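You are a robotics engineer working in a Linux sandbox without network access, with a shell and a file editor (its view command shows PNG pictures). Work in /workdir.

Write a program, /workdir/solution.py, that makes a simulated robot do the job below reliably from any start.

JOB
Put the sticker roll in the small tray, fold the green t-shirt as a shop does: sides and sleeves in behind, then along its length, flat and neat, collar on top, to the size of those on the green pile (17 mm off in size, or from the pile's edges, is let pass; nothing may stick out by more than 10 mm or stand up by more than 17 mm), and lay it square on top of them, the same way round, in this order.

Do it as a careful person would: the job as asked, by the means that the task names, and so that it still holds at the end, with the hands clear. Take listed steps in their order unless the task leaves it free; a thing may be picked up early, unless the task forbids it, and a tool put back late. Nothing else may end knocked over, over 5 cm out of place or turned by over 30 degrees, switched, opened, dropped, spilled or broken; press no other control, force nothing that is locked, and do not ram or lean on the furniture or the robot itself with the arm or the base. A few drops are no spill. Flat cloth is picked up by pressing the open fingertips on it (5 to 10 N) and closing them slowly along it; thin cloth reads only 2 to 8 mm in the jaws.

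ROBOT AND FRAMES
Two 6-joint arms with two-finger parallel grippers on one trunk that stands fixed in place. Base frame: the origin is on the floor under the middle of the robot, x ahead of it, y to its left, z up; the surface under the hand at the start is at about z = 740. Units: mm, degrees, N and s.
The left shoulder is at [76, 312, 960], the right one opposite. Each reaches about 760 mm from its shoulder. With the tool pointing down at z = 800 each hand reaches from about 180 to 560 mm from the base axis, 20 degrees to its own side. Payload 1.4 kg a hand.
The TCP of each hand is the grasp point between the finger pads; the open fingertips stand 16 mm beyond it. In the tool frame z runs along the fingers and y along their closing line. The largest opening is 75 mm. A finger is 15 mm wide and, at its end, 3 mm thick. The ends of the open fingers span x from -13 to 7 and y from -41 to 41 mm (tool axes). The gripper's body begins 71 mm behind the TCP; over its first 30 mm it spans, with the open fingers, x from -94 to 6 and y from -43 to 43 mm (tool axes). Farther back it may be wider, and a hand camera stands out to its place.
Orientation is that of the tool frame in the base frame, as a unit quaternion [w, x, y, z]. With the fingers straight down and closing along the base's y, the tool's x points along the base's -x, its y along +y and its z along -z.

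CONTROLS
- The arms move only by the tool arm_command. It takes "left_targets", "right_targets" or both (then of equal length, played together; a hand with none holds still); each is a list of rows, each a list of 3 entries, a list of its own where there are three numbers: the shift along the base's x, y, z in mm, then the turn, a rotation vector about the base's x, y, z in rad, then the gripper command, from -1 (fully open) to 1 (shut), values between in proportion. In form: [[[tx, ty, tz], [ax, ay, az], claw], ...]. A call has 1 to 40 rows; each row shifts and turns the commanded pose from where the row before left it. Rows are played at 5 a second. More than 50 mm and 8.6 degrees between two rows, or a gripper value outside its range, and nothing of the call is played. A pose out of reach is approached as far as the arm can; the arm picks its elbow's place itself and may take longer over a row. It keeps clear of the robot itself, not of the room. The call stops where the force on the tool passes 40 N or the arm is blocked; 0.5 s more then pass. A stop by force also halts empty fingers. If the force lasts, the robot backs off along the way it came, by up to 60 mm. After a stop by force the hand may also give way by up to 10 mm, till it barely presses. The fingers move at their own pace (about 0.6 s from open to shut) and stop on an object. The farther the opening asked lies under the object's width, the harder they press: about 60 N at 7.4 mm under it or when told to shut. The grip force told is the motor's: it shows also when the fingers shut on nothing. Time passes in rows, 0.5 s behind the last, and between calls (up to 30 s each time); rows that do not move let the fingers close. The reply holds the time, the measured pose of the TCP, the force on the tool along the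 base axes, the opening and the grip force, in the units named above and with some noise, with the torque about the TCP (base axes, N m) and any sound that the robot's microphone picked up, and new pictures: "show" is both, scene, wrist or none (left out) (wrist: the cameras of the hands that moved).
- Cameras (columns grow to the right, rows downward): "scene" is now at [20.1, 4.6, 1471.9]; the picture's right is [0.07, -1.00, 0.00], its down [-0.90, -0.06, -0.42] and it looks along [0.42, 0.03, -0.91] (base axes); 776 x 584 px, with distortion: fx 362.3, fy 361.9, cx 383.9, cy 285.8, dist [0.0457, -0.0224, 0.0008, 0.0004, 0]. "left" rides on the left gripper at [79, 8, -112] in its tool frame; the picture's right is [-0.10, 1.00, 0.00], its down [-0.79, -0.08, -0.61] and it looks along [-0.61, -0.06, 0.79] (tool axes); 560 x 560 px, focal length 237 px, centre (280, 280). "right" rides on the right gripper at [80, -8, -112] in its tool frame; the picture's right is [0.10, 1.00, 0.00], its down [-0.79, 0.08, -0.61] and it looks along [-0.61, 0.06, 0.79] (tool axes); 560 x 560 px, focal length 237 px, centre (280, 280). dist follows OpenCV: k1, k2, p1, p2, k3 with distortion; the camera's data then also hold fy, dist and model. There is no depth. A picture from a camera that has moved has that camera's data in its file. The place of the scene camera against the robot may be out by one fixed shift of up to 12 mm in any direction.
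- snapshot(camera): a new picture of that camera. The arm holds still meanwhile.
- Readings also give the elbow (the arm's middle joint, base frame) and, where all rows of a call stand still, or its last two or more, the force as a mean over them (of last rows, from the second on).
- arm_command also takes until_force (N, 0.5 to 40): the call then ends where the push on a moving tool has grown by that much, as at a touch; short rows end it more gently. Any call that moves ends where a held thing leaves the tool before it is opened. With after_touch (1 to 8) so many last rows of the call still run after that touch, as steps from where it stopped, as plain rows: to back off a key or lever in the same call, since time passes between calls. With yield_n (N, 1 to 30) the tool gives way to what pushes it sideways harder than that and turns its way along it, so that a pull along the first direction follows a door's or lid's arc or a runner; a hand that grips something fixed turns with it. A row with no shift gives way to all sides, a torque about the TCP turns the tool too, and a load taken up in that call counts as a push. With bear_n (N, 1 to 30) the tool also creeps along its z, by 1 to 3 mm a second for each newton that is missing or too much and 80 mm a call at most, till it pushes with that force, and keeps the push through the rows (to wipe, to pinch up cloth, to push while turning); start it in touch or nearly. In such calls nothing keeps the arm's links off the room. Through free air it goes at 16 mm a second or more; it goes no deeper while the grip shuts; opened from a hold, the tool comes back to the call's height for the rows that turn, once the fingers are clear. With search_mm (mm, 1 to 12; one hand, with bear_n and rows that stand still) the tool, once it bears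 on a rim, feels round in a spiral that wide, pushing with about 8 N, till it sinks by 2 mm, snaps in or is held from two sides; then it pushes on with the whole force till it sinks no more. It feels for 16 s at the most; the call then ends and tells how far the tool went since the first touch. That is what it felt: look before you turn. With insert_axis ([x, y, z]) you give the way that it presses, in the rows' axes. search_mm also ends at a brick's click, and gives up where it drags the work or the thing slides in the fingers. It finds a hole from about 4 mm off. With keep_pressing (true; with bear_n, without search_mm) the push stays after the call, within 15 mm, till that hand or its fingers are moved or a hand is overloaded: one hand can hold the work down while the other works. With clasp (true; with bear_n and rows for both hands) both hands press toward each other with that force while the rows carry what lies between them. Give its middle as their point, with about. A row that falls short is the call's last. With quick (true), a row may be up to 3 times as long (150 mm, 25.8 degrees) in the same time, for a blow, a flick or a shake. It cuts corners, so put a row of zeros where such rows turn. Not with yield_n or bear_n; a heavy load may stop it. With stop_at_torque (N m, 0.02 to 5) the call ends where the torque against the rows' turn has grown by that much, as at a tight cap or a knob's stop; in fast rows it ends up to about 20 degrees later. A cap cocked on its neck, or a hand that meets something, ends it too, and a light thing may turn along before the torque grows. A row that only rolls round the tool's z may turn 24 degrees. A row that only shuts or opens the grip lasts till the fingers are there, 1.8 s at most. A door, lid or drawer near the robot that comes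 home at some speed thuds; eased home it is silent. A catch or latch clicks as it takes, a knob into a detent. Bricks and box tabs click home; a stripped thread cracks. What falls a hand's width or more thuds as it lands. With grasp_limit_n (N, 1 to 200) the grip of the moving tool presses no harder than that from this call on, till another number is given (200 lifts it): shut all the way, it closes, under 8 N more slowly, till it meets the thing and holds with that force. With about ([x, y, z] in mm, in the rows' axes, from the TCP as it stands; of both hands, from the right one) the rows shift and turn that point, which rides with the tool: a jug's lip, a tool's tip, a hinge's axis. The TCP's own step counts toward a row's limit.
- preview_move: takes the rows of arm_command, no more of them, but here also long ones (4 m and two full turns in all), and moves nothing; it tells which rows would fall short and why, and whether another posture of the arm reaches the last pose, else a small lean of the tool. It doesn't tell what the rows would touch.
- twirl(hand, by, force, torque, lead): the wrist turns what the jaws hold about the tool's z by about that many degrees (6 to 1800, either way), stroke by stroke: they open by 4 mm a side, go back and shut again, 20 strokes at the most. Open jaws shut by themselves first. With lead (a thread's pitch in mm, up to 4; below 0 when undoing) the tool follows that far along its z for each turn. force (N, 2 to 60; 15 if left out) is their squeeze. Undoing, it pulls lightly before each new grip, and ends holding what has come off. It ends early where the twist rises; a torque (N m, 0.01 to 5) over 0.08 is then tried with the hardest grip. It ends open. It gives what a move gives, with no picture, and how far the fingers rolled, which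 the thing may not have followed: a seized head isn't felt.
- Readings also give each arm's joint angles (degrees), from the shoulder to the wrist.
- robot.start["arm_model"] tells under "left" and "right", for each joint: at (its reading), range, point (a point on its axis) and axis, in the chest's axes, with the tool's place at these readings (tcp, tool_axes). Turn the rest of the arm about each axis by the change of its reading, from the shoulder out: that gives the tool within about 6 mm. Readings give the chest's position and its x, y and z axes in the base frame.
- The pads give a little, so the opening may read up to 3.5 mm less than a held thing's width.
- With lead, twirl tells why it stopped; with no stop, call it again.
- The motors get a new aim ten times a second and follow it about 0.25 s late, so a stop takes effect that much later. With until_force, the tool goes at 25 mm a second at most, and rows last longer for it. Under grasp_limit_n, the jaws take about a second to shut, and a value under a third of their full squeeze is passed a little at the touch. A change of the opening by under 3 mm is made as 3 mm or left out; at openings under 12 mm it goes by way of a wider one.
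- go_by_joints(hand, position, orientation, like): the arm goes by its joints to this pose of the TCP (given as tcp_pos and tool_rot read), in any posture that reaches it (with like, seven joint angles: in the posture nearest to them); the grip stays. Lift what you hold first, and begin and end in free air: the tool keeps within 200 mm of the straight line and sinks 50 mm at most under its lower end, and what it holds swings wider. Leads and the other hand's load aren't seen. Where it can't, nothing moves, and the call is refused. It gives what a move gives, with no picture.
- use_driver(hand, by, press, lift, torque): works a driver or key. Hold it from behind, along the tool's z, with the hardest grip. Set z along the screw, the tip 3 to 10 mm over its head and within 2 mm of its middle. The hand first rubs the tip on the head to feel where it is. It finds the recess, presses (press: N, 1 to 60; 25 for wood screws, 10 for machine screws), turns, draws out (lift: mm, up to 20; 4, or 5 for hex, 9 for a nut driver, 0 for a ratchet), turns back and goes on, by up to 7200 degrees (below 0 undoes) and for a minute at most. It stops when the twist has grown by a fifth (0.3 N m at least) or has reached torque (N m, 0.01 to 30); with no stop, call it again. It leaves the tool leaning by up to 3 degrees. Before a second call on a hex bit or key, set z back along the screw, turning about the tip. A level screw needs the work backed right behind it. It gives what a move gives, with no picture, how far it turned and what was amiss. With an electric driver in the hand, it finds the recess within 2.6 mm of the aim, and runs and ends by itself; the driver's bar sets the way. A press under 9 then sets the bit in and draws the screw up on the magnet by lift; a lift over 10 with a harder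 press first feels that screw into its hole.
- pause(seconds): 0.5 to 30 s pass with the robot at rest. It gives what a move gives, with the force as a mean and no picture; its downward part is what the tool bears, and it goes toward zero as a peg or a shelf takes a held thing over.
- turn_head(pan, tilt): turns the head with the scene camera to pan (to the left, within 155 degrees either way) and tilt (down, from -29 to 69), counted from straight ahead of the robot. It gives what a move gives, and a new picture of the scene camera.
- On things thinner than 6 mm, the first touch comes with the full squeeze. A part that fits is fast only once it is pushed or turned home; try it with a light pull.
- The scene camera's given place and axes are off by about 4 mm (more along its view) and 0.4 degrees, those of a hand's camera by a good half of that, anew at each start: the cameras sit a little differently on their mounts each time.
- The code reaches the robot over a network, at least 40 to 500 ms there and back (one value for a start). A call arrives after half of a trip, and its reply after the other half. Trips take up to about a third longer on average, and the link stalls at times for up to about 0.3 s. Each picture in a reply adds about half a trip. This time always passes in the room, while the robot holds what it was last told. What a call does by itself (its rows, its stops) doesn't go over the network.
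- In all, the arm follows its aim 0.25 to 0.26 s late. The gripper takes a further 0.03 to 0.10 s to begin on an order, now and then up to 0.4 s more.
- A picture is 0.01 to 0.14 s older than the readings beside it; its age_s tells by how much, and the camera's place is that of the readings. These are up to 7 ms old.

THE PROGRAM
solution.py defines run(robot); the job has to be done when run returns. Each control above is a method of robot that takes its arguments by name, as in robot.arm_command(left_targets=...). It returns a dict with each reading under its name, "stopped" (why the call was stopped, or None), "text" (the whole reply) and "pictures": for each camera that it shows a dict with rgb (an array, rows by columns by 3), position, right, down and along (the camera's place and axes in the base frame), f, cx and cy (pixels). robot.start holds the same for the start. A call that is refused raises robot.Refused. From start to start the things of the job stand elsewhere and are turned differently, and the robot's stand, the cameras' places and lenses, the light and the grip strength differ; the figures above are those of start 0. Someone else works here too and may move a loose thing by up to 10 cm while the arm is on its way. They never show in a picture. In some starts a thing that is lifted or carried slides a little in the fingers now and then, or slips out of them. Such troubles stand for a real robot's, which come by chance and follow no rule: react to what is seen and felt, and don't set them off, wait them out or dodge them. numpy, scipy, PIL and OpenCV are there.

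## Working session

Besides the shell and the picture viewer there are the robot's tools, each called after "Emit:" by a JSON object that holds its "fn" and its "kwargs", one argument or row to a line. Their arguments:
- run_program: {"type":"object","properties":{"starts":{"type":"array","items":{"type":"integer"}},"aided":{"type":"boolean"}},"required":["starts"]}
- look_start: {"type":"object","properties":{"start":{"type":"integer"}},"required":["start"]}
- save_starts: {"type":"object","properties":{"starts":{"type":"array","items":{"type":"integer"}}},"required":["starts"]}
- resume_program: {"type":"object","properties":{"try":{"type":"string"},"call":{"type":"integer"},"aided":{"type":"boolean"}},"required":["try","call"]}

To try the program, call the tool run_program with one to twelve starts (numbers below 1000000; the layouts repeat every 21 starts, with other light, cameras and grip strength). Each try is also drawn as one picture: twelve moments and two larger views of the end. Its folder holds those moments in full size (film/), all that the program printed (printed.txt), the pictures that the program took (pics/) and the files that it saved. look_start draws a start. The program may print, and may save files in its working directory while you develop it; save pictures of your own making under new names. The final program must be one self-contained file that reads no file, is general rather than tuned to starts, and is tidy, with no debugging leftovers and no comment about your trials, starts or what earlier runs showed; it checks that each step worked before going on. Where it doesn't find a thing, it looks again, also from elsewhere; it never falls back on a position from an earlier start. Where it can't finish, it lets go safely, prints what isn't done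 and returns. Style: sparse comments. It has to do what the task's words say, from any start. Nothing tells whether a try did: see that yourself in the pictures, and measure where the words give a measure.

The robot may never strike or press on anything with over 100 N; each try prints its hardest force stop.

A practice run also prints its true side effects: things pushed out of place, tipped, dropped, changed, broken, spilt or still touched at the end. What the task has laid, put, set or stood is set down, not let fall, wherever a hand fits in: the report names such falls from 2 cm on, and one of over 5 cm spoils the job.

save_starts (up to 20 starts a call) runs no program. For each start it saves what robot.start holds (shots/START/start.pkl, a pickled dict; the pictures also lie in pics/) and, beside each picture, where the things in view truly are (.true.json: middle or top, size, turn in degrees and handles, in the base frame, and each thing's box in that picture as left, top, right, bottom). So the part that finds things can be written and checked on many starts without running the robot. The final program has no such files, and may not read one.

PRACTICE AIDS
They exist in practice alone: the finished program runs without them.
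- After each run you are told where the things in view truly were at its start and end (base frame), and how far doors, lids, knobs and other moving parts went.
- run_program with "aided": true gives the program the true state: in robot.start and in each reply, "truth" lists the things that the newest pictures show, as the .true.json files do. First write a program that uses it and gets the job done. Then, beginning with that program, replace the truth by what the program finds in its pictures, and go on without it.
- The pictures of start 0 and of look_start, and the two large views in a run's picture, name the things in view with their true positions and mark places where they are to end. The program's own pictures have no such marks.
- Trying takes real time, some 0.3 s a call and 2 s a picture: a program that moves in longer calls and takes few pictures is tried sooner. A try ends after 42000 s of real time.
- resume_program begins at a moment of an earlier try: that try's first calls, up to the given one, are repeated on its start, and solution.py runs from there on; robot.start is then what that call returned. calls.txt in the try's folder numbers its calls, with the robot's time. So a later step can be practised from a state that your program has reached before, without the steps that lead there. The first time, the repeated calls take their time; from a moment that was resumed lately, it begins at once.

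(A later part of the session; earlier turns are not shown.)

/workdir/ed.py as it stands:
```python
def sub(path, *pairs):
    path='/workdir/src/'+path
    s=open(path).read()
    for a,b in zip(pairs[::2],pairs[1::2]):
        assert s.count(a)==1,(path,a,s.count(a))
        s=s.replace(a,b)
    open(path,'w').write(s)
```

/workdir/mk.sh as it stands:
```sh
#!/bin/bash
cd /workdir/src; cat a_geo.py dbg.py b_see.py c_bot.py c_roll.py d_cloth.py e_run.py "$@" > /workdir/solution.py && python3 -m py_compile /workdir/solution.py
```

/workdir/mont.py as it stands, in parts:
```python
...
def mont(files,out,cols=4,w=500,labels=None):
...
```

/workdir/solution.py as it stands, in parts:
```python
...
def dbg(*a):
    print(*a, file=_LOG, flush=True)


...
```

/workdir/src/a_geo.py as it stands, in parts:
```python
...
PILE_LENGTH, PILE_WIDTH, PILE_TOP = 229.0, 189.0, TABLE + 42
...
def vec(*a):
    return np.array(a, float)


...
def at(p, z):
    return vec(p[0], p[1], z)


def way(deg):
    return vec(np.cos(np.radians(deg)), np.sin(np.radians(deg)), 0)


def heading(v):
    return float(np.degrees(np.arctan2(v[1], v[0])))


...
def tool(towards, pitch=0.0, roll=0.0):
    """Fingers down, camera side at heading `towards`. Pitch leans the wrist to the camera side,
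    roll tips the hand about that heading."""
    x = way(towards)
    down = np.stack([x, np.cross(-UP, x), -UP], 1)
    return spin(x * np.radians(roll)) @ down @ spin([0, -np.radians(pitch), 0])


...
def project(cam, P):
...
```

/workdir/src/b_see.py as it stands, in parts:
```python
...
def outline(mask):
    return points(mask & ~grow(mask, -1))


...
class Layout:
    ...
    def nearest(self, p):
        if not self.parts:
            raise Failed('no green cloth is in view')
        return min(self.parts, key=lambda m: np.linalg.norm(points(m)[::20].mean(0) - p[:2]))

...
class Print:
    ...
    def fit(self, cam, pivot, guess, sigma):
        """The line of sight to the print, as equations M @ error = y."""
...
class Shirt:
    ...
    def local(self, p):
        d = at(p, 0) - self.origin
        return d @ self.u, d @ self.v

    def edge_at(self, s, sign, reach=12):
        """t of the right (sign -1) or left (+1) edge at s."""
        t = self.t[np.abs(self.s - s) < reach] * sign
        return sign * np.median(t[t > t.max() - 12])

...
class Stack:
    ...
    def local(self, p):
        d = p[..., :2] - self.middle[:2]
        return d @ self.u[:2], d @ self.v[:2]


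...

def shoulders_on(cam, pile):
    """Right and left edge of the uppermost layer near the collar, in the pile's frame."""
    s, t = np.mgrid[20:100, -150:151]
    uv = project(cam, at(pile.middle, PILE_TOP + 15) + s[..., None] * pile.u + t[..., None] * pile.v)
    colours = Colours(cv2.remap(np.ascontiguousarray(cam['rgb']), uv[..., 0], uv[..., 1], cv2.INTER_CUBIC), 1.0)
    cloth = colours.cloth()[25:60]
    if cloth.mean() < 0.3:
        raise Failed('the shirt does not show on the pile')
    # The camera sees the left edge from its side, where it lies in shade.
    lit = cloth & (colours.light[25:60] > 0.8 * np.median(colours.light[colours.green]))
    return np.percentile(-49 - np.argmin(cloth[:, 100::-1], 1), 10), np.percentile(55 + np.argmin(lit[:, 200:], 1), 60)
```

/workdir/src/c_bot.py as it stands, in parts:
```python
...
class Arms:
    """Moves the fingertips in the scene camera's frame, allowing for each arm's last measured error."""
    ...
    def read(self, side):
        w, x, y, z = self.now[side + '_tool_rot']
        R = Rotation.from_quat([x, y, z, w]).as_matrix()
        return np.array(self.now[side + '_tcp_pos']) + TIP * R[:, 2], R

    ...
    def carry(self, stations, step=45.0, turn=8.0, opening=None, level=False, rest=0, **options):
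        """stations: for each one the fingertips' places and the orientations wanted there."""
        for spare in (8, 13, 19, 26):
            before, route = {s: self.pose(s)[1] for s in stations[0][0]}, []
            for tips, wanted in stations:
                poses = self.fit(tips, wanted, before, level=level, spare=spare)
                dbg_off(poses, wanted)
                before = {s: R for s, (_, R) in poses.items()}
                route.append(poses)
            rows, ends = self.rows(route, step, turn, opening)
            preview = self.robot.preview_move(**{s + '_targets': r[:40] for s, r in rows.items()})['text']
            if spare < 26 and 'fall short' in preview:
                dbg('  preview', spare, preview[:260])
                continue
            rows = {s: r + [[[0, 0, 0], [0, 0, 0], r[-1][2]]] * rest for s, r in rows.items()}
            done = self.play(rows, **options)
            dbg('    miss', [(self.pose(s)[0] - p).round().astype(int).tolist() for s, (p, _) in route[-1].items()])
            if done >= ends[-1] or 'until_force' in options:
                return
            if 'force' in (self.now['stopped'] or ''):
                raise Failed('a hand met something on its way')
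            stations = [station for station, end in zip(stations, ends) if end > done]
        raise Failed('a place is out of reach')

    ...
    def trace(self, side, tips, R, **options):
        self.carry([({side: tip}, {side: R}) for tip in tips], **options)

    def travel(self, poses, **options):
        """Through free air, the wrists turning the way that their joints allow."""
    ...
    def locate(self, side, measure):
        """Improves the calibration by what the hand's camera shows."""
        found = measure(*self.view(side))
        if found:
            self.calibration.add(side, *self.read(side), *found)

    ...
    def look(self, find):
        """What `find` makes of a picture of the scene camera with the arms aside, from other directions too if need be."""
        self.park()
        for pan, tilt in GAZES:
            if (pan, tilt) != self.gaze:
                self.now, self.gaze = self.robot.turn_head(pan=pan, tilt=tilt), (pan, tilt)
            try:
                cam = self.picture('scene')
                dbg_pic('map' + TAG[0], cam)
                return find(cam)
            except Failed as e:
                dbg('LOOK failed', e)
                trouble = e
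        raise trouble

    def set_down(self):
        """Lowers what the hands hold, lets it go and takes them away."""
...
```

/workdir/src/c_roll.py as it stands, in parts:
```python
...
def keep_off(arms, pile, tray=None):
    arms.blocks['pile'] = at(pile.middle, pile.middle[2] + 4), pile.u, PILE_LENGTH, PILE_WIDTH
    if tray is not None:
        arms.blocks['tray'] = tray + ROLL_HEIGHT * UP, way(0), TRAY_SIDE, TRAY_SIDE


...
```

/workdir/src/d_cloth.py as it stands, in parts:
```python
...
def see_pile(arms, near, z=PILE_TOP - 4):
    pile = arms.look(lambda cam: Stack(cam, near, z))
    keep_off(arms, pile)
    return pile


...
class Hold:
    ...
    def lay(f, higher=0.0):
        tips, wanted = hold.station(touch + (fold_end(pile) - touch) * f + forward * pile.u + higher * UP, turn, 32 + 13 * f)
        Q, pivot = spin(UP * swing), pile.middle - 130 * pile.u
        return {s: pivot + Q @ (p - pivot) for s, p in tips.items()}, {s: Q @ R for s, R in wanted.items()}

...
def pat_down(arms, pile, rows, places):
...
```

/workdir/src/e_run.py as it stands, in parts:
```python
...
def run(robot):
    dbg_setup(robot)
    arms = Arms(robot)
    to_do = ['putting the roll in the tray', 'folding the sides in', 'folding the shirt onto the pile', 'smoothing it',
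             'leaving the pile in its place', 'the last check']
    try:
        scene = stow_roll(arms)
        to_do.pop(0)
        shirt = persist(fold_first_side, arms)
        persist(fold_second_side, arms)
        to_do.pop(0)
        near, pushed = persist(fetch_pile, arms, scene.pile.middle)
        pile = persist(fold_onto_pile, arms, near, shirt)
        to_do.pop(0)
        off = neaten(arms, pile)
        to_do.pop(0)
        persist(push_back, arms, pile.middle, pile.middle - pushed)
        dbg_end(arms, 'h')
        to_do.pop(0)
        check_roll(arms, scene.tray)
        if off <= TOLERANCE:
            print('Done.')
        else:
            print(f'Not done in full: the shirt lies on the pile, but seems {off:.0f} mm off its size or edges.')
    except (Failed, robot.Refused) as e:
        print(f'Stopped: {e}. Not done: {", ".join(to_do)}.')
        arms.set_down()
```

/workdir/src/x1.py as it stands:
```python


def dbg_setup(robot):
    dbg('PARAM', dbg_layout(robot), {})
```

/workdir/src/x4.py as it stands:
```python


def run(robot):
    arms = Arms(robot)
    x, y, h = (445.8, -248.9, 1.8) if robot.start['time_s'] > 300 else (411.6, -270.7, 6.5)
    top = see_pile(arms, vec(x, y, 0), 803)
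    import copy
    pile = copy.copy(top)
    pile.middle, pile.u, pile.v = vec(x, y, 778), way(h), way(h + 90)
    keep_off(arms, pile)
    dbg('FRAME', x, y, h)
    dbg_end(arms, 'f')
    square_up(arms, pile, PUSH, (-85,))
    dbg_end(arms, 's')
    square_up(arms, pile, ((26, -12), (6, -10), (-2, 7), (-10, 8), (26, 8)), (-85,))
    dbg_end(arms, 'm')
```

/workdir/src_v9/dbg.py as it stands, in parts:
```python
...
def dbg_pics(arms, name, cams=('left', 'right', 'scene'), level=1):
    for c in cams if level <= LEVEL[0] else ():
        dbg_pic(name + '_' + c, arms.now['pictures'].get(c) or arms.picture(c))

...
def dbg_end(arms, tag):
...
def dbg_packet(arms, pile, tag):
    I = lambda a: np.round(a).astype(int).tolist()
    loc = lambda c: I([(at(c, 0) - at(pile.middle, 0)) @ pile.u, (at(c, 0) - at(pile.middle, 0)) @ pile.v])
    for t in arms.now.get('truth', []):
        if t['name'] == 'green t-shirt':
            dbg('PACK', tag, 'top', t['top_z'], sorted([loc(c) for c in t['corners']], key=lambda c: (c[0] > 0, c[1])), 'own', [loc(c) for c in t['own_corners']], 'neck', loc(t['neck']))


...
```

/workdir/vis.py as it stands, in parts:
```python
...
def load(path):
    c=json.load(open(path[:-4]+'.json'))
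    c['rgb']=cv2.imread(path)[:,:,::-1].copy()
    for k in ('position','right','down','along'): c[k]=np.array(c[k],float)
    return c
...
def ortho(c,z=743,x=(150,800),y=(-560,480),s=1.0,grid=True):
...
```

```bash
cd /workdir; python3 - <<'EOF'
from ed import sub
sub('c_bot.py',"if done >= ends[-1] or 'until_force' in options:","if done >= ends[-1]:",
'''            except Failed as e:
                dbg('LOOK''','''            except (Failed, ValueError) as e:
                dbg('LOOK''')
sub('e_run.py','''    except (Failed, robot.Refused) as e:
        print(f'Stopped: {e}. Not done: {", ".join(to_do)}.')
        arms.set_down()
''','''    except Exception as e:
        print(f'Stopped: {e}. Not done: {", ".join(to_do)}.')
        try:
            arms.set_down()
        except (Failed, robot.Refused) as trouble:
            print(f'Could not draw the hands back: {trouble}.')
''')
EOF
./mk.sh x1.py && python3 fake.py 1 | sed 's/ w[0-9]* n/ n/' | diff /tmp/before.txt - | head -5; python3 final.py; cp -r src src_v10; cp solution.py /tmp/solution_v10.py; grep -n "open(\|#" solution.py | grep -v "^[0-9]*:# ---" | cut -c1-150; tail -32 solution.py
```

```text
1367 lines, longest 125
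76:# Balls that stand for fingers, gripper, wrist, forearm and camera.
388:            # Seen across the cloth, a thick edge hides the table behind it.
467:        # The hem and the sides of the lower body give the direction.
586:    # The camera sees the left edge from its side, where it lies in shade.
953:# Where the sides are pinched at hem and shoulder: the first from the shirt's middle, the second from the first fold.
955:# The hands' way down with each side: inward of the fold line, height, roll.
1085:# The last fold: its distance from the collar, the cloth within the jaws, half the hands' distance, their line's skew.
1087:# The fingertips' ways against a side of the laid shirt: gap to the pile's side, height over its top.
1287:    # The outline takes in some of the rounded edges that face the camera.

    arms.look(find)


def run(robot):
    arms = Arms(robot)
    to_do = ['putting the roll in the tray', 'folding the sides in', 'folding the shirt onto the pile', 'smoothing it',
             'leaving the pile in its place', 'the last check']
    try:
        scene = stow_roll(arms)
        to_do.pop(0)
        shirt = persist(fold_first_side, arms)
        persist(fold_second_side, arms)
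        to_do.pop(0)
        near, pushed = persist(fetch_pile, arms, scene.pile.middle)
        pile = persist(fold_onto_pile, arms, near, shirt)
        to_do.pop(0)
        off = neaten(arms, pile)
        to_do.pop(0)
        persist(push_back, arms, pile.middle, pile.middle - pushed)
        to_do.pop(0)
        check_roll(arms, scene.tray)
        if off <= TOLERANCE:
            print('Done.')
        else:
            print(f'Not done in full: the shirt lies on the pile, but seems {off:.0f} mm off its size or edges.')
    except Exception as e:
        print(f'Stopped: {e}. Not done: {", ".join(to_do)}.')
        try:
            arms.set_down()
        except (Failed, robot.Refused) as trouble:
            print(f'Could not draw the hands back: {trouble}.')
```

Emit:
{"fn": "run_program", "kwargs": {
  "starts": [83,84,85,86,87,88,89,90,91,92,93,94]
}}

```text
start 83: the program ran to its end; ended at 386 s after 303 calls; force stops 0; side effects: none; picture: runs/042_start83/film.png
truly, at the start (base frame, mm): sticker roll middle [454.0, 275.0, 754.0], turned 110.0 degrees; green t-shirt middle [422.0, -35.0, 742.0], its own corners (two of the hem, then the upper outer ends) [[576.0, 206.0, 742.0], [244.0, 188.0, 742.0], [177.0, -163.0, 743.0], [681.0, -135.0, 743.0]], the middle of its top edge [433.0, -237.0, 742.0], 100% lying open; folded green t-shirt middle [411.0, -398.0, 771.0], turned -85.0 degrees; folded green t-shirt middle [411.0, -391.0, 750.0], turned -88.0 degrees; small tray middle [615.0, -391.0, 751.0], turned -180.0 degrees
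truly, at the end (base frame, mm): sticker roll middle [614.0, -395.0, 758.0], turned 21.0 degrees; prize dish top [615.0, -391.0, 744.0], turned -180.0 degrees; green t-shirt middle [403.0, -392.0, 792.0], its own corners (two of the hem, then the upper outer ends) [[489.0, -336.0, 789.0], [491.0, -437.0, 796.0], [464.0, -357.0, 789.0], [474.0, -413.0, 795.0]], the middle of its top edge [515.0, -365.0, 783.0], 29% lying open; folded green t-shirt middle [414.0, -391.0, 771.0], turned -82.0 degrees; folded green t-shirt middle [418.0, -386.0, 750.0], turned -84.0 degrees
Not done in full: the shirt lies on the pile, but seems 20 mm off its size or edges.

start 84: the program ran to its end; ended at 315 s after 253 calls; force stops 0; side effects: none; picture: runs/042_start84/film.png
truly, at the start (base frame, mm): sticker roll middle [529.0, 326.0, 754.0], turned 89.0 degrees; prize dish top [611.0, -279.0, 744.0], turned 167.0 degrees; green t-shirt middle [449.0, 51.0, 742.0], its own corners (two of the hem, then the upper outer ends) [[615.0, 283.0, 742.0], [282.0, 283.0, 742.0], [196.0, -63.0, 743.0], [701.0, -63.0, 743.0]], the middle of its top edge [448.0, -151.0, 742.0], 100% lying open; folded green t-shirt middle [395.0, -293.0, 771.0], turned -88.0 degrees; folded green t-shirt middle [396.0, -287.0, 750.0], turned -91.0 degrees; small tray middle [611.0, -279.0, 751.0], turned 167.0 degrees
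truly, at the end (base frame, mm): sticker roll middle [614.0, -274.0, 758.0], turned 12.0 degrees; prize dish top [611.0, -279.0, 744.0], turned 167.0 degrees; green t-shirt middle [382.0, -281.0, 793.0], its own corners (two of the hem, then the upper outer ends) [[454.0, -231.0, 794.0], [468.0, -315.0, 785.0], [455.0, -242.0, 794.0], [452.0, -299.0, 793.0]], the middle of its top edge [483.0, -258.0, 784.0], 28% lying open; folded green t-shirt middle [392.0, -275.0, 771.0], turned -86.0 degrees; folded green t-shirt middle [393.0, -268.0, 750.0], turned -88.0 degrees
Done.

start 85: the program ran to its end; ended at 391 s after 256 calls; force stops 0; side effects: none; picture: runs/042_start85/film.png
truly, at the start (base frame, mm): sticker roll middle [339.0, 261.0, 754.0], turned 170.0 degrees; prize dish top [627.0, -376.0, 744.0], turned -180.0 degrees; green t-shirt middle [427.0, -12.0, 742.0], its own corners (two of the hem, then the upper outer ends) [[577.0, 231.0, 742.0], [245.0, 208.0, 742.0], [184.0, -144.0, 743.0], [687.0, -109.0, 743.0]], the middle of its top edge [442.0, -214.0, 742.0], 100% lying open; folded green t-shirt middle [424.0, -375.0, 771.0], turned -83.0 degrees; folded green t-shirt middle [424.0, -367.0, 750.0], turned -86.0 degrees
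truly, at the end (base frame, mm): sticker roll middle [631.0, -378.0, 758.0], turned 84.0 degrees; prize dish top [627.0, -376.0, 744.0], turned -180.0 degrees; green t-shirt middle [406.0, -383.0, 792.0], its own corners (two of the hem, then the upper outer ends) [[518.0, -338.0, 786.0], [494.0, -408.0, 791.0], [455.0, -331.0, 791.0], [454.0, -424.0, 795.0]], the middle of its top edge [508.0, -384.0, 787.0], 26% lying open; folded green t-shirt middle [417.0, -380.0, 771.0], turned -90.0 degrees; folded green t-shirt middle [418.0, -374.0, 750.0], turned -89.0 degrees
Done.

start 86: the program ran to its end; ended at 386 s after 258 calls; force stops 0; side effects: none; picture: runs/042_start86/film.png
truly, at the start (base frame, mm): sticker roll middle [323.0, 312.0, 754.0], turned 46.0 degrees; prize dish top [631.0, -318.0, 744.0], turned -166.0 degrees; green t-shirt middle [405.0, 5.0, 742.0], its own corners (two of the hem, then the upper outer ends) [[525.0, 264.0, 742.0], [198.0, 202.0, 742.0], [179.0, -155.0, 743.0], [675.0, -60.0, 743.0]], the middle of its top edge [443.0, -194.0, 742.0], 100% lying open; folded green t-shirt middle [423.0, -343.0, 771.0], turned -85.0 degrees; folded green t-shirt middle [421.0, -342.0, 750.0], turned -88.0 degrees; small tray middle [631.0, -318.0, 751.0], turned -166.0 degrees
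truly, at the end (base frame, mm): sticker roll middle [634.0, -324.0, 758.0], turned -31.0 degrees; prize dish top [631.0, -323.0, 744.0], turned -166.0 degrees; green t-shirt middle [411.0, -347.0, 794.0], its own corners (two of the hem, then the upper outer ends) [[503.0, -320.0, 785.0], [502.0, -382.0, 786.0], [470.0, -308.0, 799.0], [458.0, -387.0, 800.0]], the middle of its top edge [515.0, -330.0, 783.0], 26% lying open; folded green t-shirt middle [417.0, -344.0, 771.0], turned -88.0 degrees; folded green t-shirt middle [417.0, -344.0, 750.0], turned -88.0 degrees
Done.

start 87: the program ran to its end; ended at 333 s after 238 calls; force stops 0; side effects: none; picture: runs/042_start87/film.png
truly, at the start (base frame, mm): sticker roll middle [402.0, 421.0, 754.0], turned 55.0 degrees; prize dish top [621.0, -303.0, 744.0], turned 170.0 degrees; green t-shirt middle [415.0, 85.0, 742.0], its own corners (two of the hem, then the upper outer ends) [[553.0, 335.0, 742.0], [222.0, 295.0, 742.0], [178.0, -59.0, 743.0], [679.0, 1.0, 743.0]], the middle of its top edge [439.0, -116.0, 742.0], 100% lying open; folded green t-shirt middle [406.0, -259.0, 771.0], turned -86.0 degrees; folded green t-shirt middle [405.0, -256.0, 750.0], turned -89.0 degrees
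truly, at the end (base frame, mm): sticker roll middle [620.0, -307.0, 758.0], turned -42.0 degrees; prize dish top [621.0, -303.0, 744.0], turned 170.0 degrees; green t-shirt middle [386.0, -254.0, 794.0], its own corners (two of the hem, then the upper outer ends) [[471.0, -198.0, 786.0], [469.0, -286.0, 790.0], [437.0, -201.0, 800.0], [434.0, -296.0, 795.0]], the middle of its top edge [497.0, -246.0, 783.0], 28% lying open; folded green t-shirt middle [400.0, -257.0, 771.0], turned -87.0 degrees; folded green t-shirt middle [401.0, -255.0, 750.0], turned -90.0 degrees
Done.

start 88: the program ran to its end; ended at 326 s after 251 calls; force stops 0; side effects: none; picture: runs/042_start88/film.png
truly, at the start (base frame, mm): sticker roll middle [425.0, 365.0, 754.0], turned 29.0 degrees; prize dish top [601.0, -327.0, 744.0], turned 173.0 degrees; green t-shirt middle [439.0, 47.0, 742.0], its own corners (two of the hem, then the upper outer ends) [[610.0, 276.0, 742.0], [277.0, 282.0, 742.0], [185.0, -63.0, 743.0], [690.0, -72.0, 743.0]], the middle of its top edge [436.0, -156.0, 742.0], 100% lying open; folded green t-shirt middle [385.0, -316.0, 771.0], turned -77.0 degrees; folded green t-shirt middle [384.0, -309.0, 750.0], turned -80.0 degrees; small tray middle [601.0, -327.0, 751.0], turned 173.0 degrees
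truly, at the end (base frame, mm): sticker roll middle [602.0, -323.0, 758.0], turned -63.0 degrees; prize dish top [601.0, -327.0, 744.0], turned 173.0 degrees; green t-shirt middle [375.0, -298.0, 793.0], its own corners (two of the hem, then the upper outer ends) [[464.0, -222.0, 786.0], [468.0, -296.0, 787.0], [435.0, -250.0, 792.0], [424.0, -340.0, 803.0]], the middle of its top edge [475.0, -278.0, 783.0], 27% lying open; folded green t-shirt middle [382.0, -302.0, 771.0], turned -76.0 degrees; folded green t-shirt middle [381.0, -298.0, 750.0], turned -79.0 degrees
Done.

start 89: the program ran to its end; ended at 391 s after 258 calls; force stops 0; side effects: none; picture: runs/042_start89/film.png
truly, at the start (base frame, mm): sticker roll middle [315.0, 269.0, 754.0], turned -128.0 degrees; prize dish top [649.0, -321.0, 744.0], turned -179.0 degrees; green t-shirt middle [435.0, 8.0, 742.0], its own corners (two of the hem, then the upper outer ends) [[566.0, 261.0, 742.0], [237.0, 214.0, 742.0], [201.0, -141.0, 743.0], [701.0, -70.0, 743.0]], the middle of its top edge [463.0, -193.0, 742.0], 100% lying open; folded green t-shirt middle [443.0, -347.0, 771.0], turned -85.0 degrees; folded green t-shirt middle [441.0, -345.0, 750.0], turned -88.0 degrees; small tray middle [649.0, -321.0, 751.0], turned -179.0 degrees
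truly, at the end (base frame, mm): sticker roll middle [650.0, -318.0, 758.0], turned 162.0 degrees; prize dish top [649.0, -321.0, 744.0], turned -179.0 degrees; green t-shirt middle [414.0, -337.0, 793.0], its own corners (two of the hem, then the upper outer ends) [[495.0, -278.0, 785.0], [491.0, -377.0, 789.0], [484.0, -298.0, 790.0], [475.0, -380.0, 797.0]], the middle of its top edge [530.0, -335.0, 783.0], 29% lying open; folded green t-shirt middle [426.0, -340.0, 771.0], turned -89.0 degrees; folded green t-shirt middle [428.0, -342.0, 750.0], turned -90.0 degrees
Done.

start 90: the program ran to its end; ended at 359 s after 258 calls; force stops 0; side effects: none; picture: runs/042_start90/film.png
truly, at the start (base frame, mm): sticker roll middle [437.0, 368.0, 754.0], turned -34.0 degrees; prize dish top [658.0, -340.0, 744.0], turned -178.0 degrees; green t-shirt middle [444.0, 15.0, 742.0], its own corners (two of the hem, then the upper outer ends) [[584.0, 264.0, 742.0], [253.0, 228.0, 742.0], [206.0, -126.0, 743.0], [707.0, -71.0, 743.0]], the middle of its top edge [466.0, -186.0, 742.0], 100% lying open; folded green t-shirt middle [451.0, -349.0, 771.0], turned -84.0 degrees; folded green t-shirt middle [451.0, -344.0, 750.0], turned -86.0 degrees
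truly, at the end (base frame, mm): sticker roll middle [658.0, -343.0, 758.0], turned -131.0 degrees; prize dish top [658.0, -340.0, 744.0], turned -178.0 degrees; green t-shirt middle [440.0, -356.0, 793.0], its own corners (two of the hem, then the upper outer ends) [[524.0, -282.0, 786.0], [516.0, -343.0, 799.0], [489.0, -299.0, 792.0], [496.0, -384.0, 801.0]], the middle of its top edge [545.0, -333.0, 783.0], 27% lying open; folded green t-shirt middle [449.0, -353.0, 771.0], turned -79.0 degrees; folded green t-shirt middle [449.0, -344.0, 750.0], turned -80.0 degrees
Done.

start 91: the program ran to its end; ended at 317 s after 236 calls; force stops 0; side effects: none; picture: runs/042_start91/film.png
truly, at the start (base frame, mm): sticker roll middle [441.0, 458.0, 754.0], turned 69.0 degrees; prize dish top [636.0, -193.0, 744.0], turned -175.0 degrees; green t-shirt middle [416.0, 119.0, 742.0], its own corners (two of the hem, then the upper outer ends) [[547.0, 372.0, 742.0], [217.0, 324.0, 742.0], [183.0, -31.0, 743.0], [682.0, 42.0, 743.0]], the middle of its top edge [445.0, -82.0, 742.0], 100% lying open; folded green t-shirt middle [423.0, -240.0, 771.0], turned -70.0 degrees; folded green t-shirt middle [421.0, -232.0, 750.0], turned -72.0 degrees; small tray middle [636.0, -193.0, 751.0], turned -175.0 degrees
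truly, at the end (base frame, mm): sticker roll middle [639.0, -190.0, 758.0], turned -20.0 degrees; prize dish top [636.0, -195.0, 744.0], turned -175.0 degrees; green t-shirt middle [417.0, -230.0, 792.0], its own corners (two of the hem, then the upper outer ends) [[503.0, -164.0, 788.0], [522.0, -232.0, 788.0], [443.0, -167.0, 791.0], [472.0, -249.0, 794.0]], the middle of its top edge [516.0, -181.0, 784.0], 28% lying open; folded green t-shirt middle [423.0, -234.0, 771.0], turned -71.0 degrees; folded green t-shirt middle [420.0, -238.0, 750.0], turned -69.0 degrees
Done.

start 92: the program ran to its end; ended at 356 s after 258 calls; force stops 0; side effects: none; picture: runs/042_start92/film.png
truly, at the start (base frame, mm): sticker roll middle [394.0, 364.0, 754.0], turned -121.0 degrees; prize dish top [657.0, -303.0, 744.0], turned -180.0 degrees; green t-shirt middle [455.0, 59.0, 742.0], its own corners (two of the hem, then the upper outer ends) [[603.0, 303.0, 742.0], [271.0, 277.0, 742.0], [212.0, -75.0, 743.0], [715.0, -36.0, 743.0]], the middle of its top edge [470.0, -143.0, 742.0], 100% lying open; folded green t-shirt middle [450.0, -291.0, 771.0], turned -91.0 degrees; folded green t-shirt middle [448.0, -290.0, 750.0], turned -94.0 degrees; small tray middle [657.0, -303.0, 751.0], turned -180.0 degrees
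truly, at the end (base frame, mm): sticker roll middle [658.0, -300.0, 758.0], turned 156.0 degrees; prize dish top [657.0, -303.0, 744.0], turned -180.0 degrees; green t-shirt middle [434.0, -286.0, 794.0], its own corners (two of the hem, then the upper outer ends) [[504.0, -241.0, 793.0], [523.0, -305.0, 786.0], [474.0, -240.0, 806.0], [481.0, -324.0, 801.0]], the middle of its top edge [538.0, -276.0, 783.0], 27% lying open; folded green t-shirt middle [444.0, -287.0, 771.0], turned -88.0 degrees; folded green t-shirt middle [446.0, -284.0, 750.0], turned -89.0 degrees
Done.

start 93: the program ran to its end; ended at 441 s after 293 calls; force stops 0; side effects: none; picture: runs/042_start93/film.png
truly, at the start (base frame, mm): sticker roll middle [525.0, 240.0, 754.0], turned -62.0 degrees; green t-shirt middle [422.0, -74.0, 742.0], its own corners (two of the hem, then the upper outer ends) [[554.0, 179.0, 742.0], [224.0, 132.0, 742.0], [188.0, -223.0, 743.0], [688.0, -152.0, 743.0]], the middle of its top edge [450.0, -275.0, 742.0], 100% lying open; folded green t-shirt middle [437.0, -443.0, 771.0], turned -81.0 degrees; folded green t-shirt middle [437.0, -437.0, 750.0], turned -84.0 degrees
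truly, at the end (base frame, mm): sticker roll middle [652.0, -425.0, 758.0], turned -137.0 degrees; prize dish top [646.0, -423.0, 744.0], turned -176.0 degrees; green t-shirt middle [424.0, -434.0, 793.0], its own corners (two of the hem, then the upper outer ends) [[514.0, -362.0, 786.0], [510.0, -464.0, 788.0], [489.0, -391.0, 788.0], [488.0, -456.0, 793.0]], the middle of its top edge [530.0, -407.0, 783.0], 28% lying open; folded green t-shirt middle [431.0, -435.0, 771.0], turned -79.0 degrees; folded green t-shirt middle [434.0, -431.0, 750.0], turned -81.0 degrees
Not done in full: the shirt lies on the pile, but seems 21 mm off its size or edges.

start 94: the program ran to its end; ended at 423 s after 291 calls; force stops 0; side effects: none; picture: runs/042_start94/film.png
truly, at the start (base frame, mm): sticker roll middle [374.0, 333.0, 754.0], turned -78.0 degrees; prize dish top [633.0, -282.0, 744.0], turned -170.0 degrees; green t-shirt middle [417.0, 49.0, 742.0], its own corners (two of the hem, then the upper outer ends) [[546.0, 304.0, 742.0], [217.0, 252.0, 742.0], [186.0, -103.0, 743.0], [685.0, -25.0, 743.0]], the middle of its top edge [449.0, -151.0, 742.0], 100% lying open; folded green t-shirt middle [428.0, -297.0, 771.0], turned -84.0 degrees; folded green t-shirt middle [426.0, -295.0, 750.0], turned -87.0 degrees; small tray middle [633.0, -282.0, 751.0], turned -170.0 degrees
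truly, at the end (base frame, mm): sticker roll middle [636.0, -283.0, 758.0], turned -155.0 degrees; prize dish top [632.0, -282.0, 744.0], turned -170.0 degrees; green t-shirt middle [412.0, -293.0, 793.0], its own corners (two of the hem, then the upper outer ends) [[487.0, -228.0, 791.0], [506.0, -317.0, 783.0], [469.0, -240.0, 796.0], [475.0, -316.0, 794.0]], the middle of its top edge [523.0, -272.0, 783.0], 28% lying open; folded green t-shirt middle [424.0, -293.0, 771.0], turned -83.0 degrees; folded green t-shirt middle [426.0, -289.0, 750.0], turned -84.0 degrees
Done.
```

```bash
cd /workdir; cmp solution.py /tmp/solution_v10.py; ls runs/042_start83; ls runs/042_start83/pics | tail -8; ls runs/042_start83/film; tail -12 runs/042_start83/calls.txt | cut -c1-80
```

```text
calls.txt
film
film.png
pics
printed.txt
solution.py
320_right.json
320_right.png
320_scene.json
320_scene.png
329_scene.json
329_scene.png
330_scene.json
330_scene.png
00_0s.png
01_27s.png
02_53s.png
03_83s.png
04_112s.png
05_134s.png
06_153s.png
07_218s.png
08_306s.png
09_362s.png
10_374s.png
11_386s.png
292 369.7 s preview_move
293 373.7 s arm_command
294 374.1 s preview_move
295 376.1 s arm_command
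296 376.2 s preview_move
297 379.9 s arm_command
298 379.9 s preview_move
299 381.9 s arm_command
300 381.9 s preview_move
301 385.5 s arm_command
302 385.6 s snapshot
303 386.0 s snapshot
```

```bash
cd /workdir; cat > ev.py <<'EOF'
# ev.py NNN start:x,y,yaw ...  end views of clean runs in the true pile's frame
import sys,glob,re
from vis import *
from mont import mont
G={}; exec(open('src/a_geo.py').read()+open('src/b_see.py').read()+'\ndef dbg(*a): pass',G)
ims=[];lab=[]
for a in sys.argv[2:]:
    k,x,y,h=map(int,re.split('[:,]',a)); h+=90
    f=sorted(glob.glob('runs/%s_start%d/pics/*_scene.png'%(sys.argv[1],k)))[-1]; c=load(f)
    mid=np.array([x,y,0.]); u,v=G['way'](h),G['way'](h+90)
    st=G['Stack'](c,mid,797); o=G['outline'](st.mask)-mid[:2]; s,t=o@u[:2],o@v[:2]
    print(k,'s',round(s.min()),round(s.max()),'t',round(t.min()),round(t.max()),'L',round(np.ptp(s)),'W',round(np.ptp(t)),'turn',round(G['wrap'](G['heading'](st.u)-h)))
    q=1.4; S,T=np.meshgrid(np.arange(150,-150,-1/q),np.arange(140,-140,-1/q),indexing='ij')
    uv=project(c,mid+S[...,None]*u+T[...,None]*v+[0,0,797]).astype(np.float32)
    im=cv2.remap(c['rgb'],uv[...,0],uv[...,1],cv2.INTER_CUBIC)[:,:,::-1].copy()
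    for p in (-114.5,114.5):
        for b in (-94.5,94.5): cv2.drawMarker(im,(int((140-b)*q),int((150-p)*q)),(255,255,255),cv2.MARKER_CROSS,int(34*q),1)
    ims.append(im);lab.append(str(k))
mont(ims,'pics/m3.png',4,392,lab)
EOF
python3 ev.py 042 83:414,-391,-82 84:392,-275,-86 85:417,-380,-90 86:417,-344,-88 87:400,-257,-87 88:382,-302,-76 89:426,-340,-89 90:449,-353,-79 91:423,-234,-71 92:444,-287,-88 93:431,-435,-79 94:424,-293,-83
```

```text
83 s -125 109 t -109 108 L 234 W 217 turn 1
84 s -113 112 t -102 101 L 224 W 202 turn 7
85 s -123 111 t -105 85 L 234 W 190 turn -2
86 s -111 110 t -101 101 L 220 W 202 turn 1
87 s -120 103 t -96 98 L 222 W 194 turn 1
88 s -115 113 t -111 80 L 228 W 191 turn -3
89 s -127 108 t -90 107 L 235 W 197 turn -3
90 s -126 101 t -102 98 L 227 W 200 turn 5
91 s -111 118 t -95 102 L 229 W 197 turn 3
92 s -117 107 t -84 106 L 223 W 190 turn 2
93 s -112 129 t -123 98 L 242 W 221 turn -5
94 s -123 109 t -98 110 L 232 W 208 turn 2
```

View /workdir/pics/m3.png

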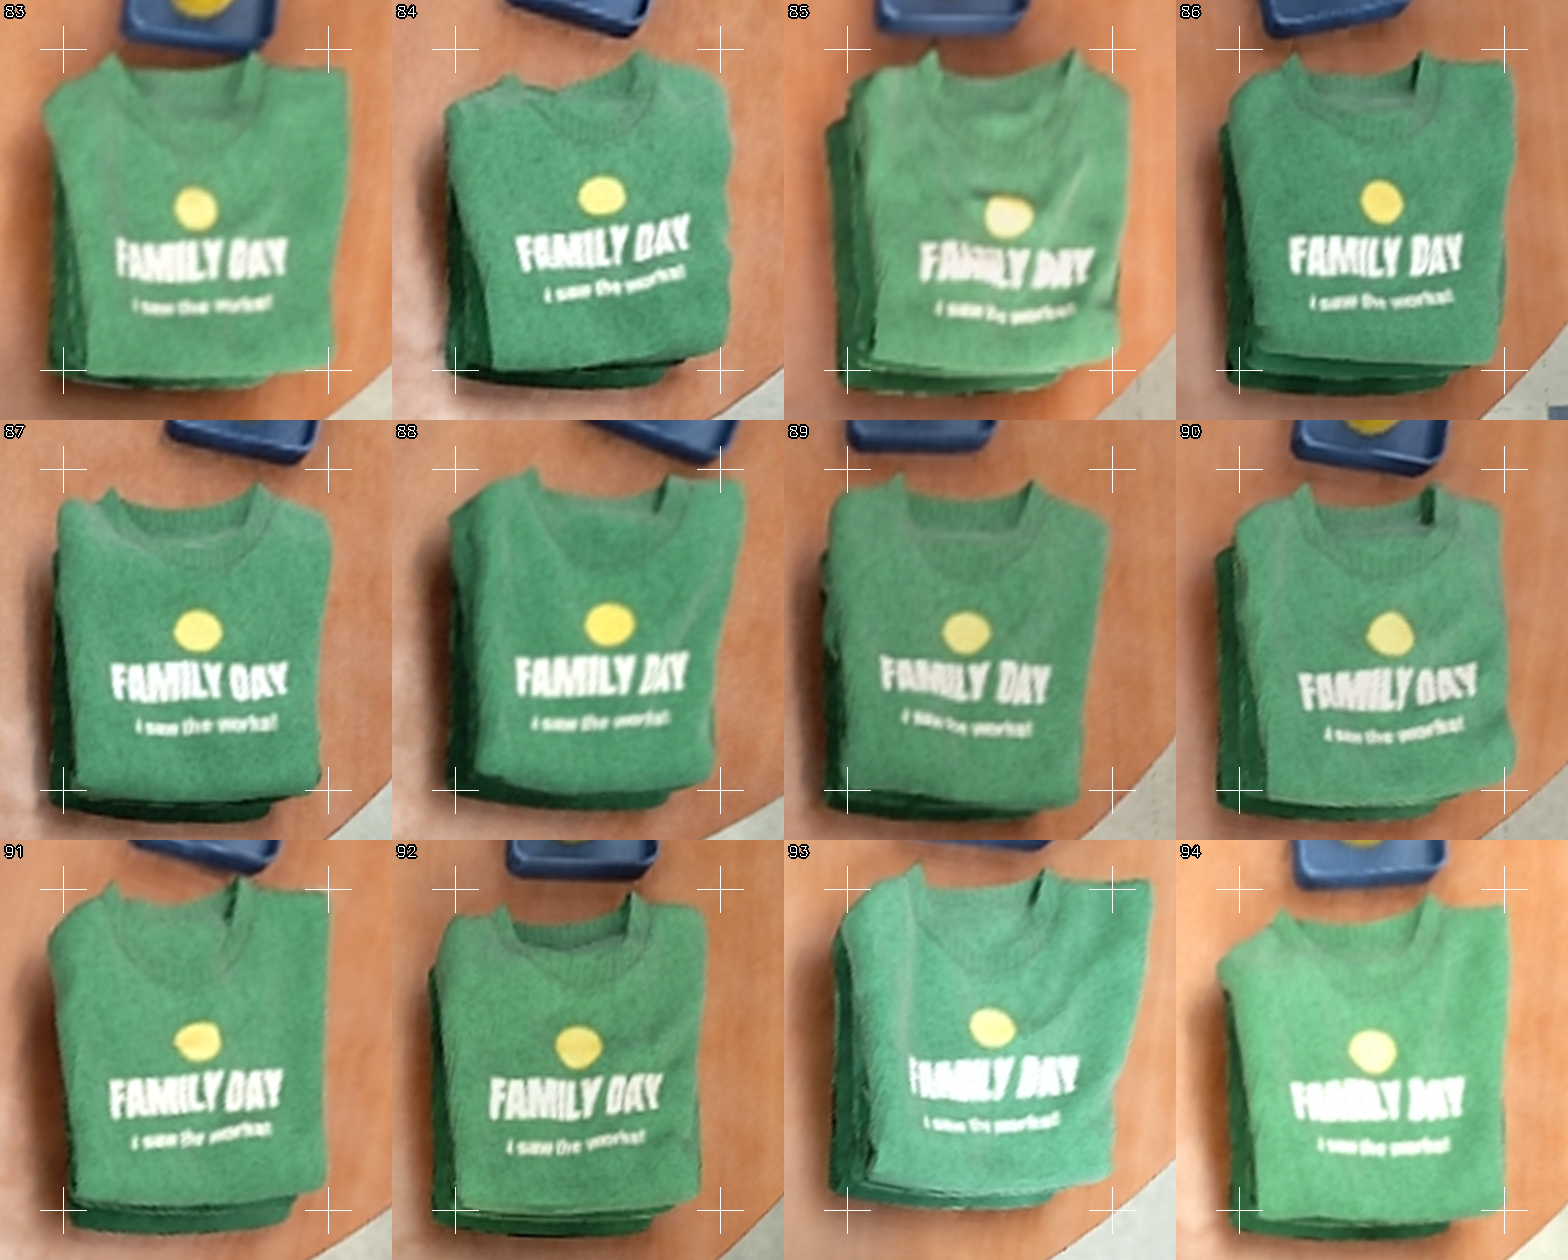

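```bash
cd /workdir; for k in 83 93 94; do ls runs/042_start$k/pics | grep scene.png | sed 's/_scene.png//' | tr '\n' ' '; echo; grep -c . runs/042_start$k/calls.txt; grep snapshot runs/042_start$k/calls.txt | awk '{printf "%s(%s) ",$1,$2}'; echo; done
```

```text
000 003 004 033 061 062 066 068 090 094 096 117 118 120 130 131 132 136 138 148 150 179 183 189 280 317 318 320 329 330 
303
4(3.5) 29(27.3) 41(43.0) 53(53.0) 54(53.8) 78(90.0) 102(119.0) 103(119.4) 114(134.3) 115(134.7) 116(135.0) 255(322.2) 290(368.9) 291(369.3) 302(385.6) 303(386.0) 
000 003 004 030 059 060 065 067 089 093 095 116 117 119 129 130 131 135 137 147 149 178 182 274 311 312 314 323 324 
293
4(4.7) 25(32.6) 37(51.8) 49(64.4) 50(65.7) 74(109.7) 98(145.9) 99(146.7) 110(164.7) 111(165.5) 112(166.2) 245(363.9) 280(419.0) 281(419.8) 292(439.9) 293(440.6) 
000 003 004 029 058 059 063 065 087 091 093 114 115 117 127 128 129 133 135 145 147 176 180 270 307 308 310 319 320 
291
4(4.6) 25(29.6) 37(46.4) 49(58.7) 50(59.9) 74(100.3) 98(133.9) 99(134.6) 110(149.6) 111(150.1) 112(150.8) 243(351.9) 278(404.3) 279(405.0) 290(421.9) 291(422.6) 
```

```bash
cd /workdir; cat > t57.py <<'EOF'
import sys,glob,re
from vis import *
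from mont import mont
G={}; exec(open('src/a_geo.py').read()+open('src/b_see.py').read()+'\ndef dbg(*a): pass',G)
ims=[];lab=[]
for k,one,strip,seq in ((83,94,132,(189,280,317)),(93,93,131,(182,274,311)),(94,91,129,(180,270,307))):
    L=lambda n: load('runs/042_start%d/pics/%03d_scene.png'%(k,n))
    c=L(strip); lay=G['Layout'](c,748); sh=G['Shirt'](lay,lay.nearest(np.array([450,50])),G['way'](8))
    print(k,[np.round([sh.edge_at(s,-1),sh.edge_at(s,1)]).tolist() for s in (30,120,210,300,380)],np.round(sh.local(sh.spot)))
    ims.append(ortho(c,748,x=(400,720),y=(-140,160),grid=False)); lab.append('%d strip'%k)
    pile=G['Stack'](c,np.array([420,-280,0])); mid=pile.middle*[1,1,0]
    for n in seq:
        c=L(n); print('  ',n,np.round(G['shoulders_on'](c,pile)))
        q=1.4; S,T=np.meshgrid(np.arange(150,-150,-1/q),np.arange(140,-140,-1/q),indexing='ij')
        uv=project(c,mid+S[...,None]*pile.u+T[...,None]*pile.v+[0,0,797]).astype(np.float32)
        im=cv2.remap(c['rgb'],uv[...,0],uv[...,1],cv2.INTER_CUBIC)[:,:,::-1].copy()
        for p in (-114.5,114.5):
            for b in (-94.5,94.5): cv2.drawMarker(im,(int((140-b)*q),int((150-p)*q)),(255,255,255),cv2.MARKER_CROSS,int(34*q),1)
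        ims.append(im);lab.append('%d %d'%(k,n))
mont(ims,'pics/m3.png',4,360,lab)
EOF
python3 t57.py
```

```text
83 [[-88.0, 86.0], [-85.0, 86.0], [-87.0, 86.0], [-89.0, 85.0], [-93.0, 95.0]] [332.   5.]
   189 [-106.  112.]
   280 [-100.  116.]
   317 [-101.  117.]
93 [[-86.0, 87.0], [-86.0, 85.0], [-85.0, 86.0], [-87.0, 89.0], [-91.0, 96.0]] [336.   1.]
   182 [-105.  113.]
   274 [-101.  116.]
   311 [-102.  116.]
94 [[-84.0, 83.0], [-84.0, 83.0], [-86.0, 85.0], [-88.0, 88.0], [-91.0, 97.0]] [333.  -1.]
   180 [-99. 111.]
   270 [-98. 111.]
   307 [-97. 112.]
```

View /workdir/pics/m3.png

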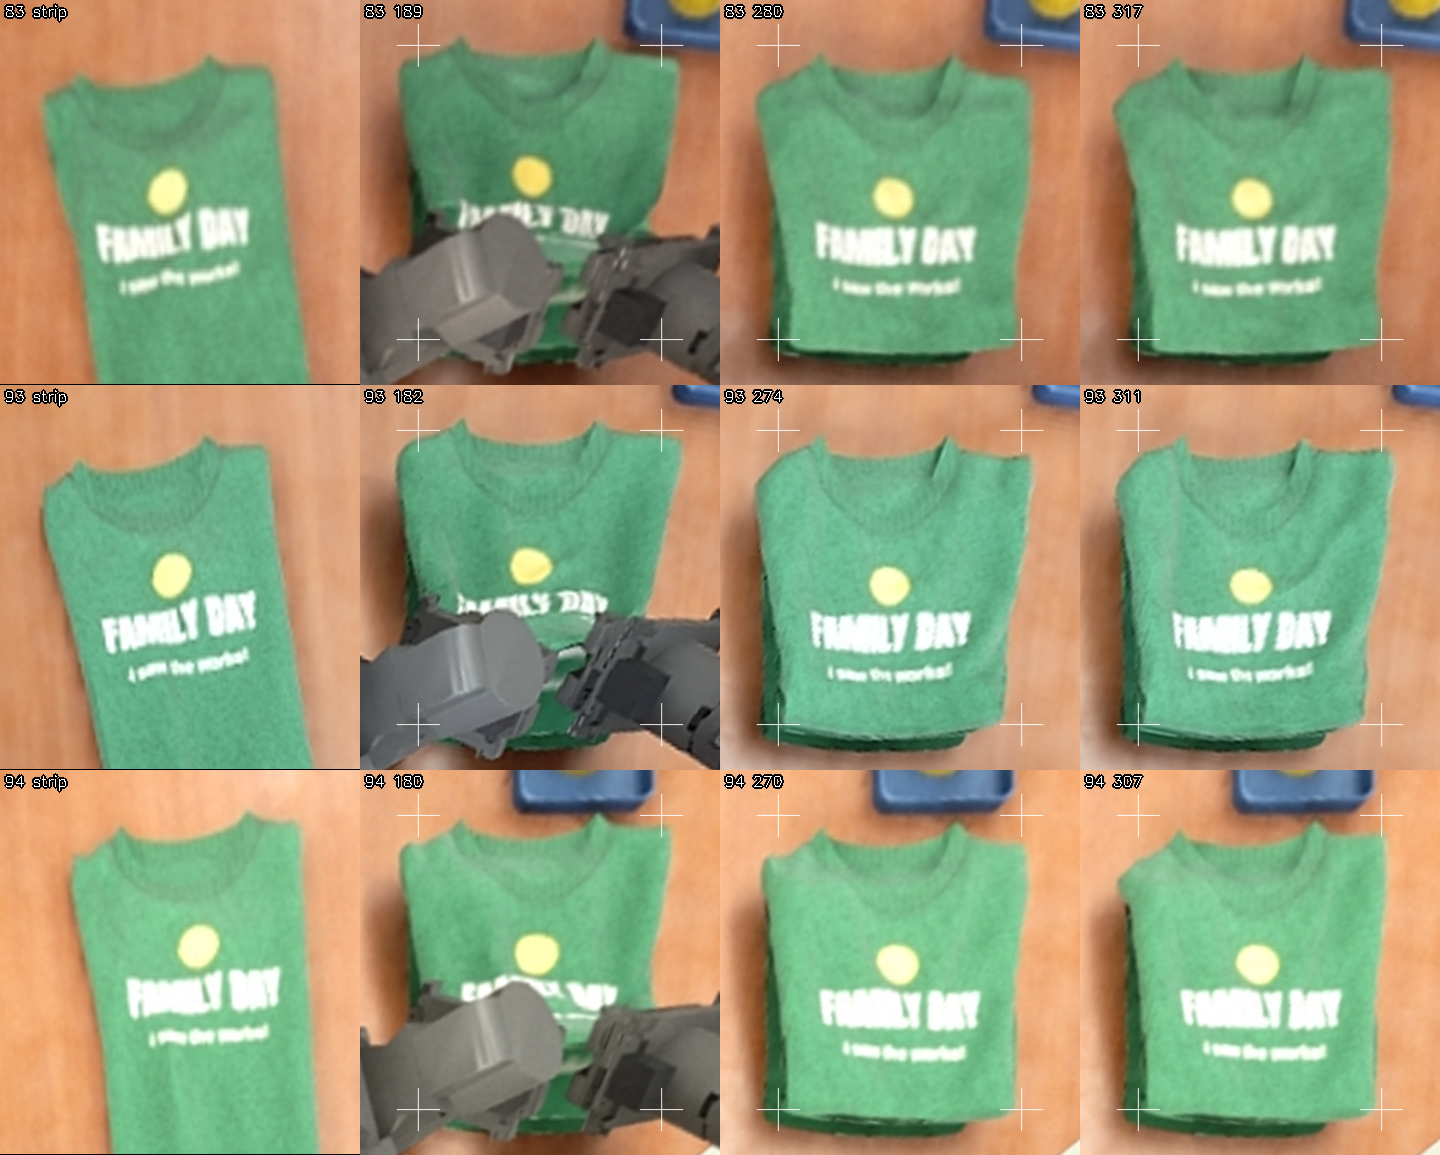

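```bash
cd /workdir; python3 - <<'EOF'
from vis import *
G={}; exec(open('src/a_geo.py').read()+open('src/b_see.py').read()+'\ndef dbg(*a): pass',G)
F={}
for k,strip,t in ((83,132,322),(93,131,364),(94,129,352)):
    p=G['Stack'](load('runs/042_start%d/pics/%03d_scene.png'%(k,strip)),np.array([420,-280,0])); F[t]=(round(float(p.middle[0]),1),round(float(p.middle[1]),1),round(G['heading'](p.u),1))
open('src/x4.py','w').write('''

def tuck_x(arms, pile, sign, places, stroke, opening=24):
    R = tool(heading(-sign * pile.v), 8)

    def beside(s, gap, height):
        return at(pile.middle + s * pile.u + sign * (PILE_WIDTH / 2 + 7 + gap - 5 * (sign < 0)) * pile.v, PILE_TOP + height)

    arms.travel({'right': (beside(places[0], 42, 100), R)}, opening=opening)
    arms.trace('right', [beside(places[0], 42, 25), beside(places[0], 42, -12)], R, step=25, level=True)
    for s in places:
        arms.trace('right', [beside(s, *point) for point in stroke[:-1]], R, step=10, level=True)
        if s == places[-1]:
            dbg_pics(arms, 'square%%d' %% (sign > 0), ['right', 'scene'])
            dbg_packet(arms, pile, 'in')
        arms.trace('right', [beside(s, *stroke[-1])], R, step=10, level=True)
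    arms.trace('right', [beside(places[-1], stroke[-1][0] + 6, 100)], R, step=25)


def run(robot):
    arms = Arms(robot)
    F = %r
    x, y, h = F[min(F, key=lambda t: abs(t - robot.start['time_s']))]
    top = see_pile(arms, vec(x, y, 0), 803)
    import copy
    pile = copy.copy(top)
    pile.middle, pile.u, pile.v = vec(x, y, 778), way(h), way(h + 90)
    keep_off(arms, pile)
    dbg('FRAME', x, y, h)
    dbg_end(arms, 'f')
    s, t = pile.local(outline(see_pile(arms, pile.middle, PILE_TOP + 12).mask))
    corner = {k: np.clip(s[k * t > (k * t).max() - 3].max(), 30, 105) for k in (-1, 1)}
    dbg('CORNER', corner)
    for towards, up in ((-1, 110), (-1, 50), (1, 110), (1, 50), (1, 100)):
        arms.travel({'right': (at(top.print.middle, 803 + up), tool(heading(towards * pile.v), 8))}, opening=75, rest=1, show='wrist')
        arms.locate('right', lambda *view: top.print.fit(*view, 1.5))
    for k in (-1, 1):
        tuck_x(arms, pile, k, [corner[k] - d for d in VAR[0]], *VAR[1:])
    dbg_end(arms, 's')
    pat_down(arms, pile, (25, -25), (45,))
    dbg_end(arms, 'm')


VAR = (50, 14), ((30, -12), (6, -10), (-4, 7), (-18, 8), (26, 8))
''' % F)
EOF
./mk.sh x4.py
```

```text
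(no output)
```

Emit:
{"fn": "resume_program", "kwargs": {
  "try": "042_start93",
  "call": 244,
  "aided": true
}}

```text
start 93: the program ran to its end; ended at 452 s after 64 calls; force stops 0; side effects: prize pile was pushed out of place; picture: runs/043_start93/film.png
truly, at the start (base frame, mm): sticker roll middle [525.0, 240.0, 754.0], turned -62.0 degrees; green t-shirt middle [422.0, -74.0, 742.0], its own corners (two of the hem, then the upper outer ends) [[554.0, 179.0, 742.0], [224.0, 132.0, 742.0], [188.0, -223.0, 743.0], [688.0, -152.0, 743.0]], the middle of its top edge [450.0, -275.0, 742.0], 100% lying open; folded green t-shirt middle [437.0, -443.0, 771.0], turned -81.0 degrees; folded green t-shirt middle [437.0, -437.0, 750.0], turned -84.0 degrees
truly, at the end (base frame, mm): sticker roll middle [652.0, -425.0, 758.0], turned -137.0 degrees; prize dish top [646.0, -423.0, 744.0], turned -176.0 degrees; green t-shirt middle [388.0, -270.0, 793.0], its own corners (two of the hem, then the upper outer ends) [[478.0, -198.0, 786.0], [474.0, -301.0, 788.0], [453.0, -228.0, 788.0], [452.0, -292.0, 793.0]], the middle of its top edge [494.0, -244.0, 783.0], 28% lying open; folded green t-shirt middle [395.0, -272.0, 771.0], turned -80.0 degrees; folded green t-shirt middle [397.0, -268.0, 750.0], turned -81.0 degrees
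```

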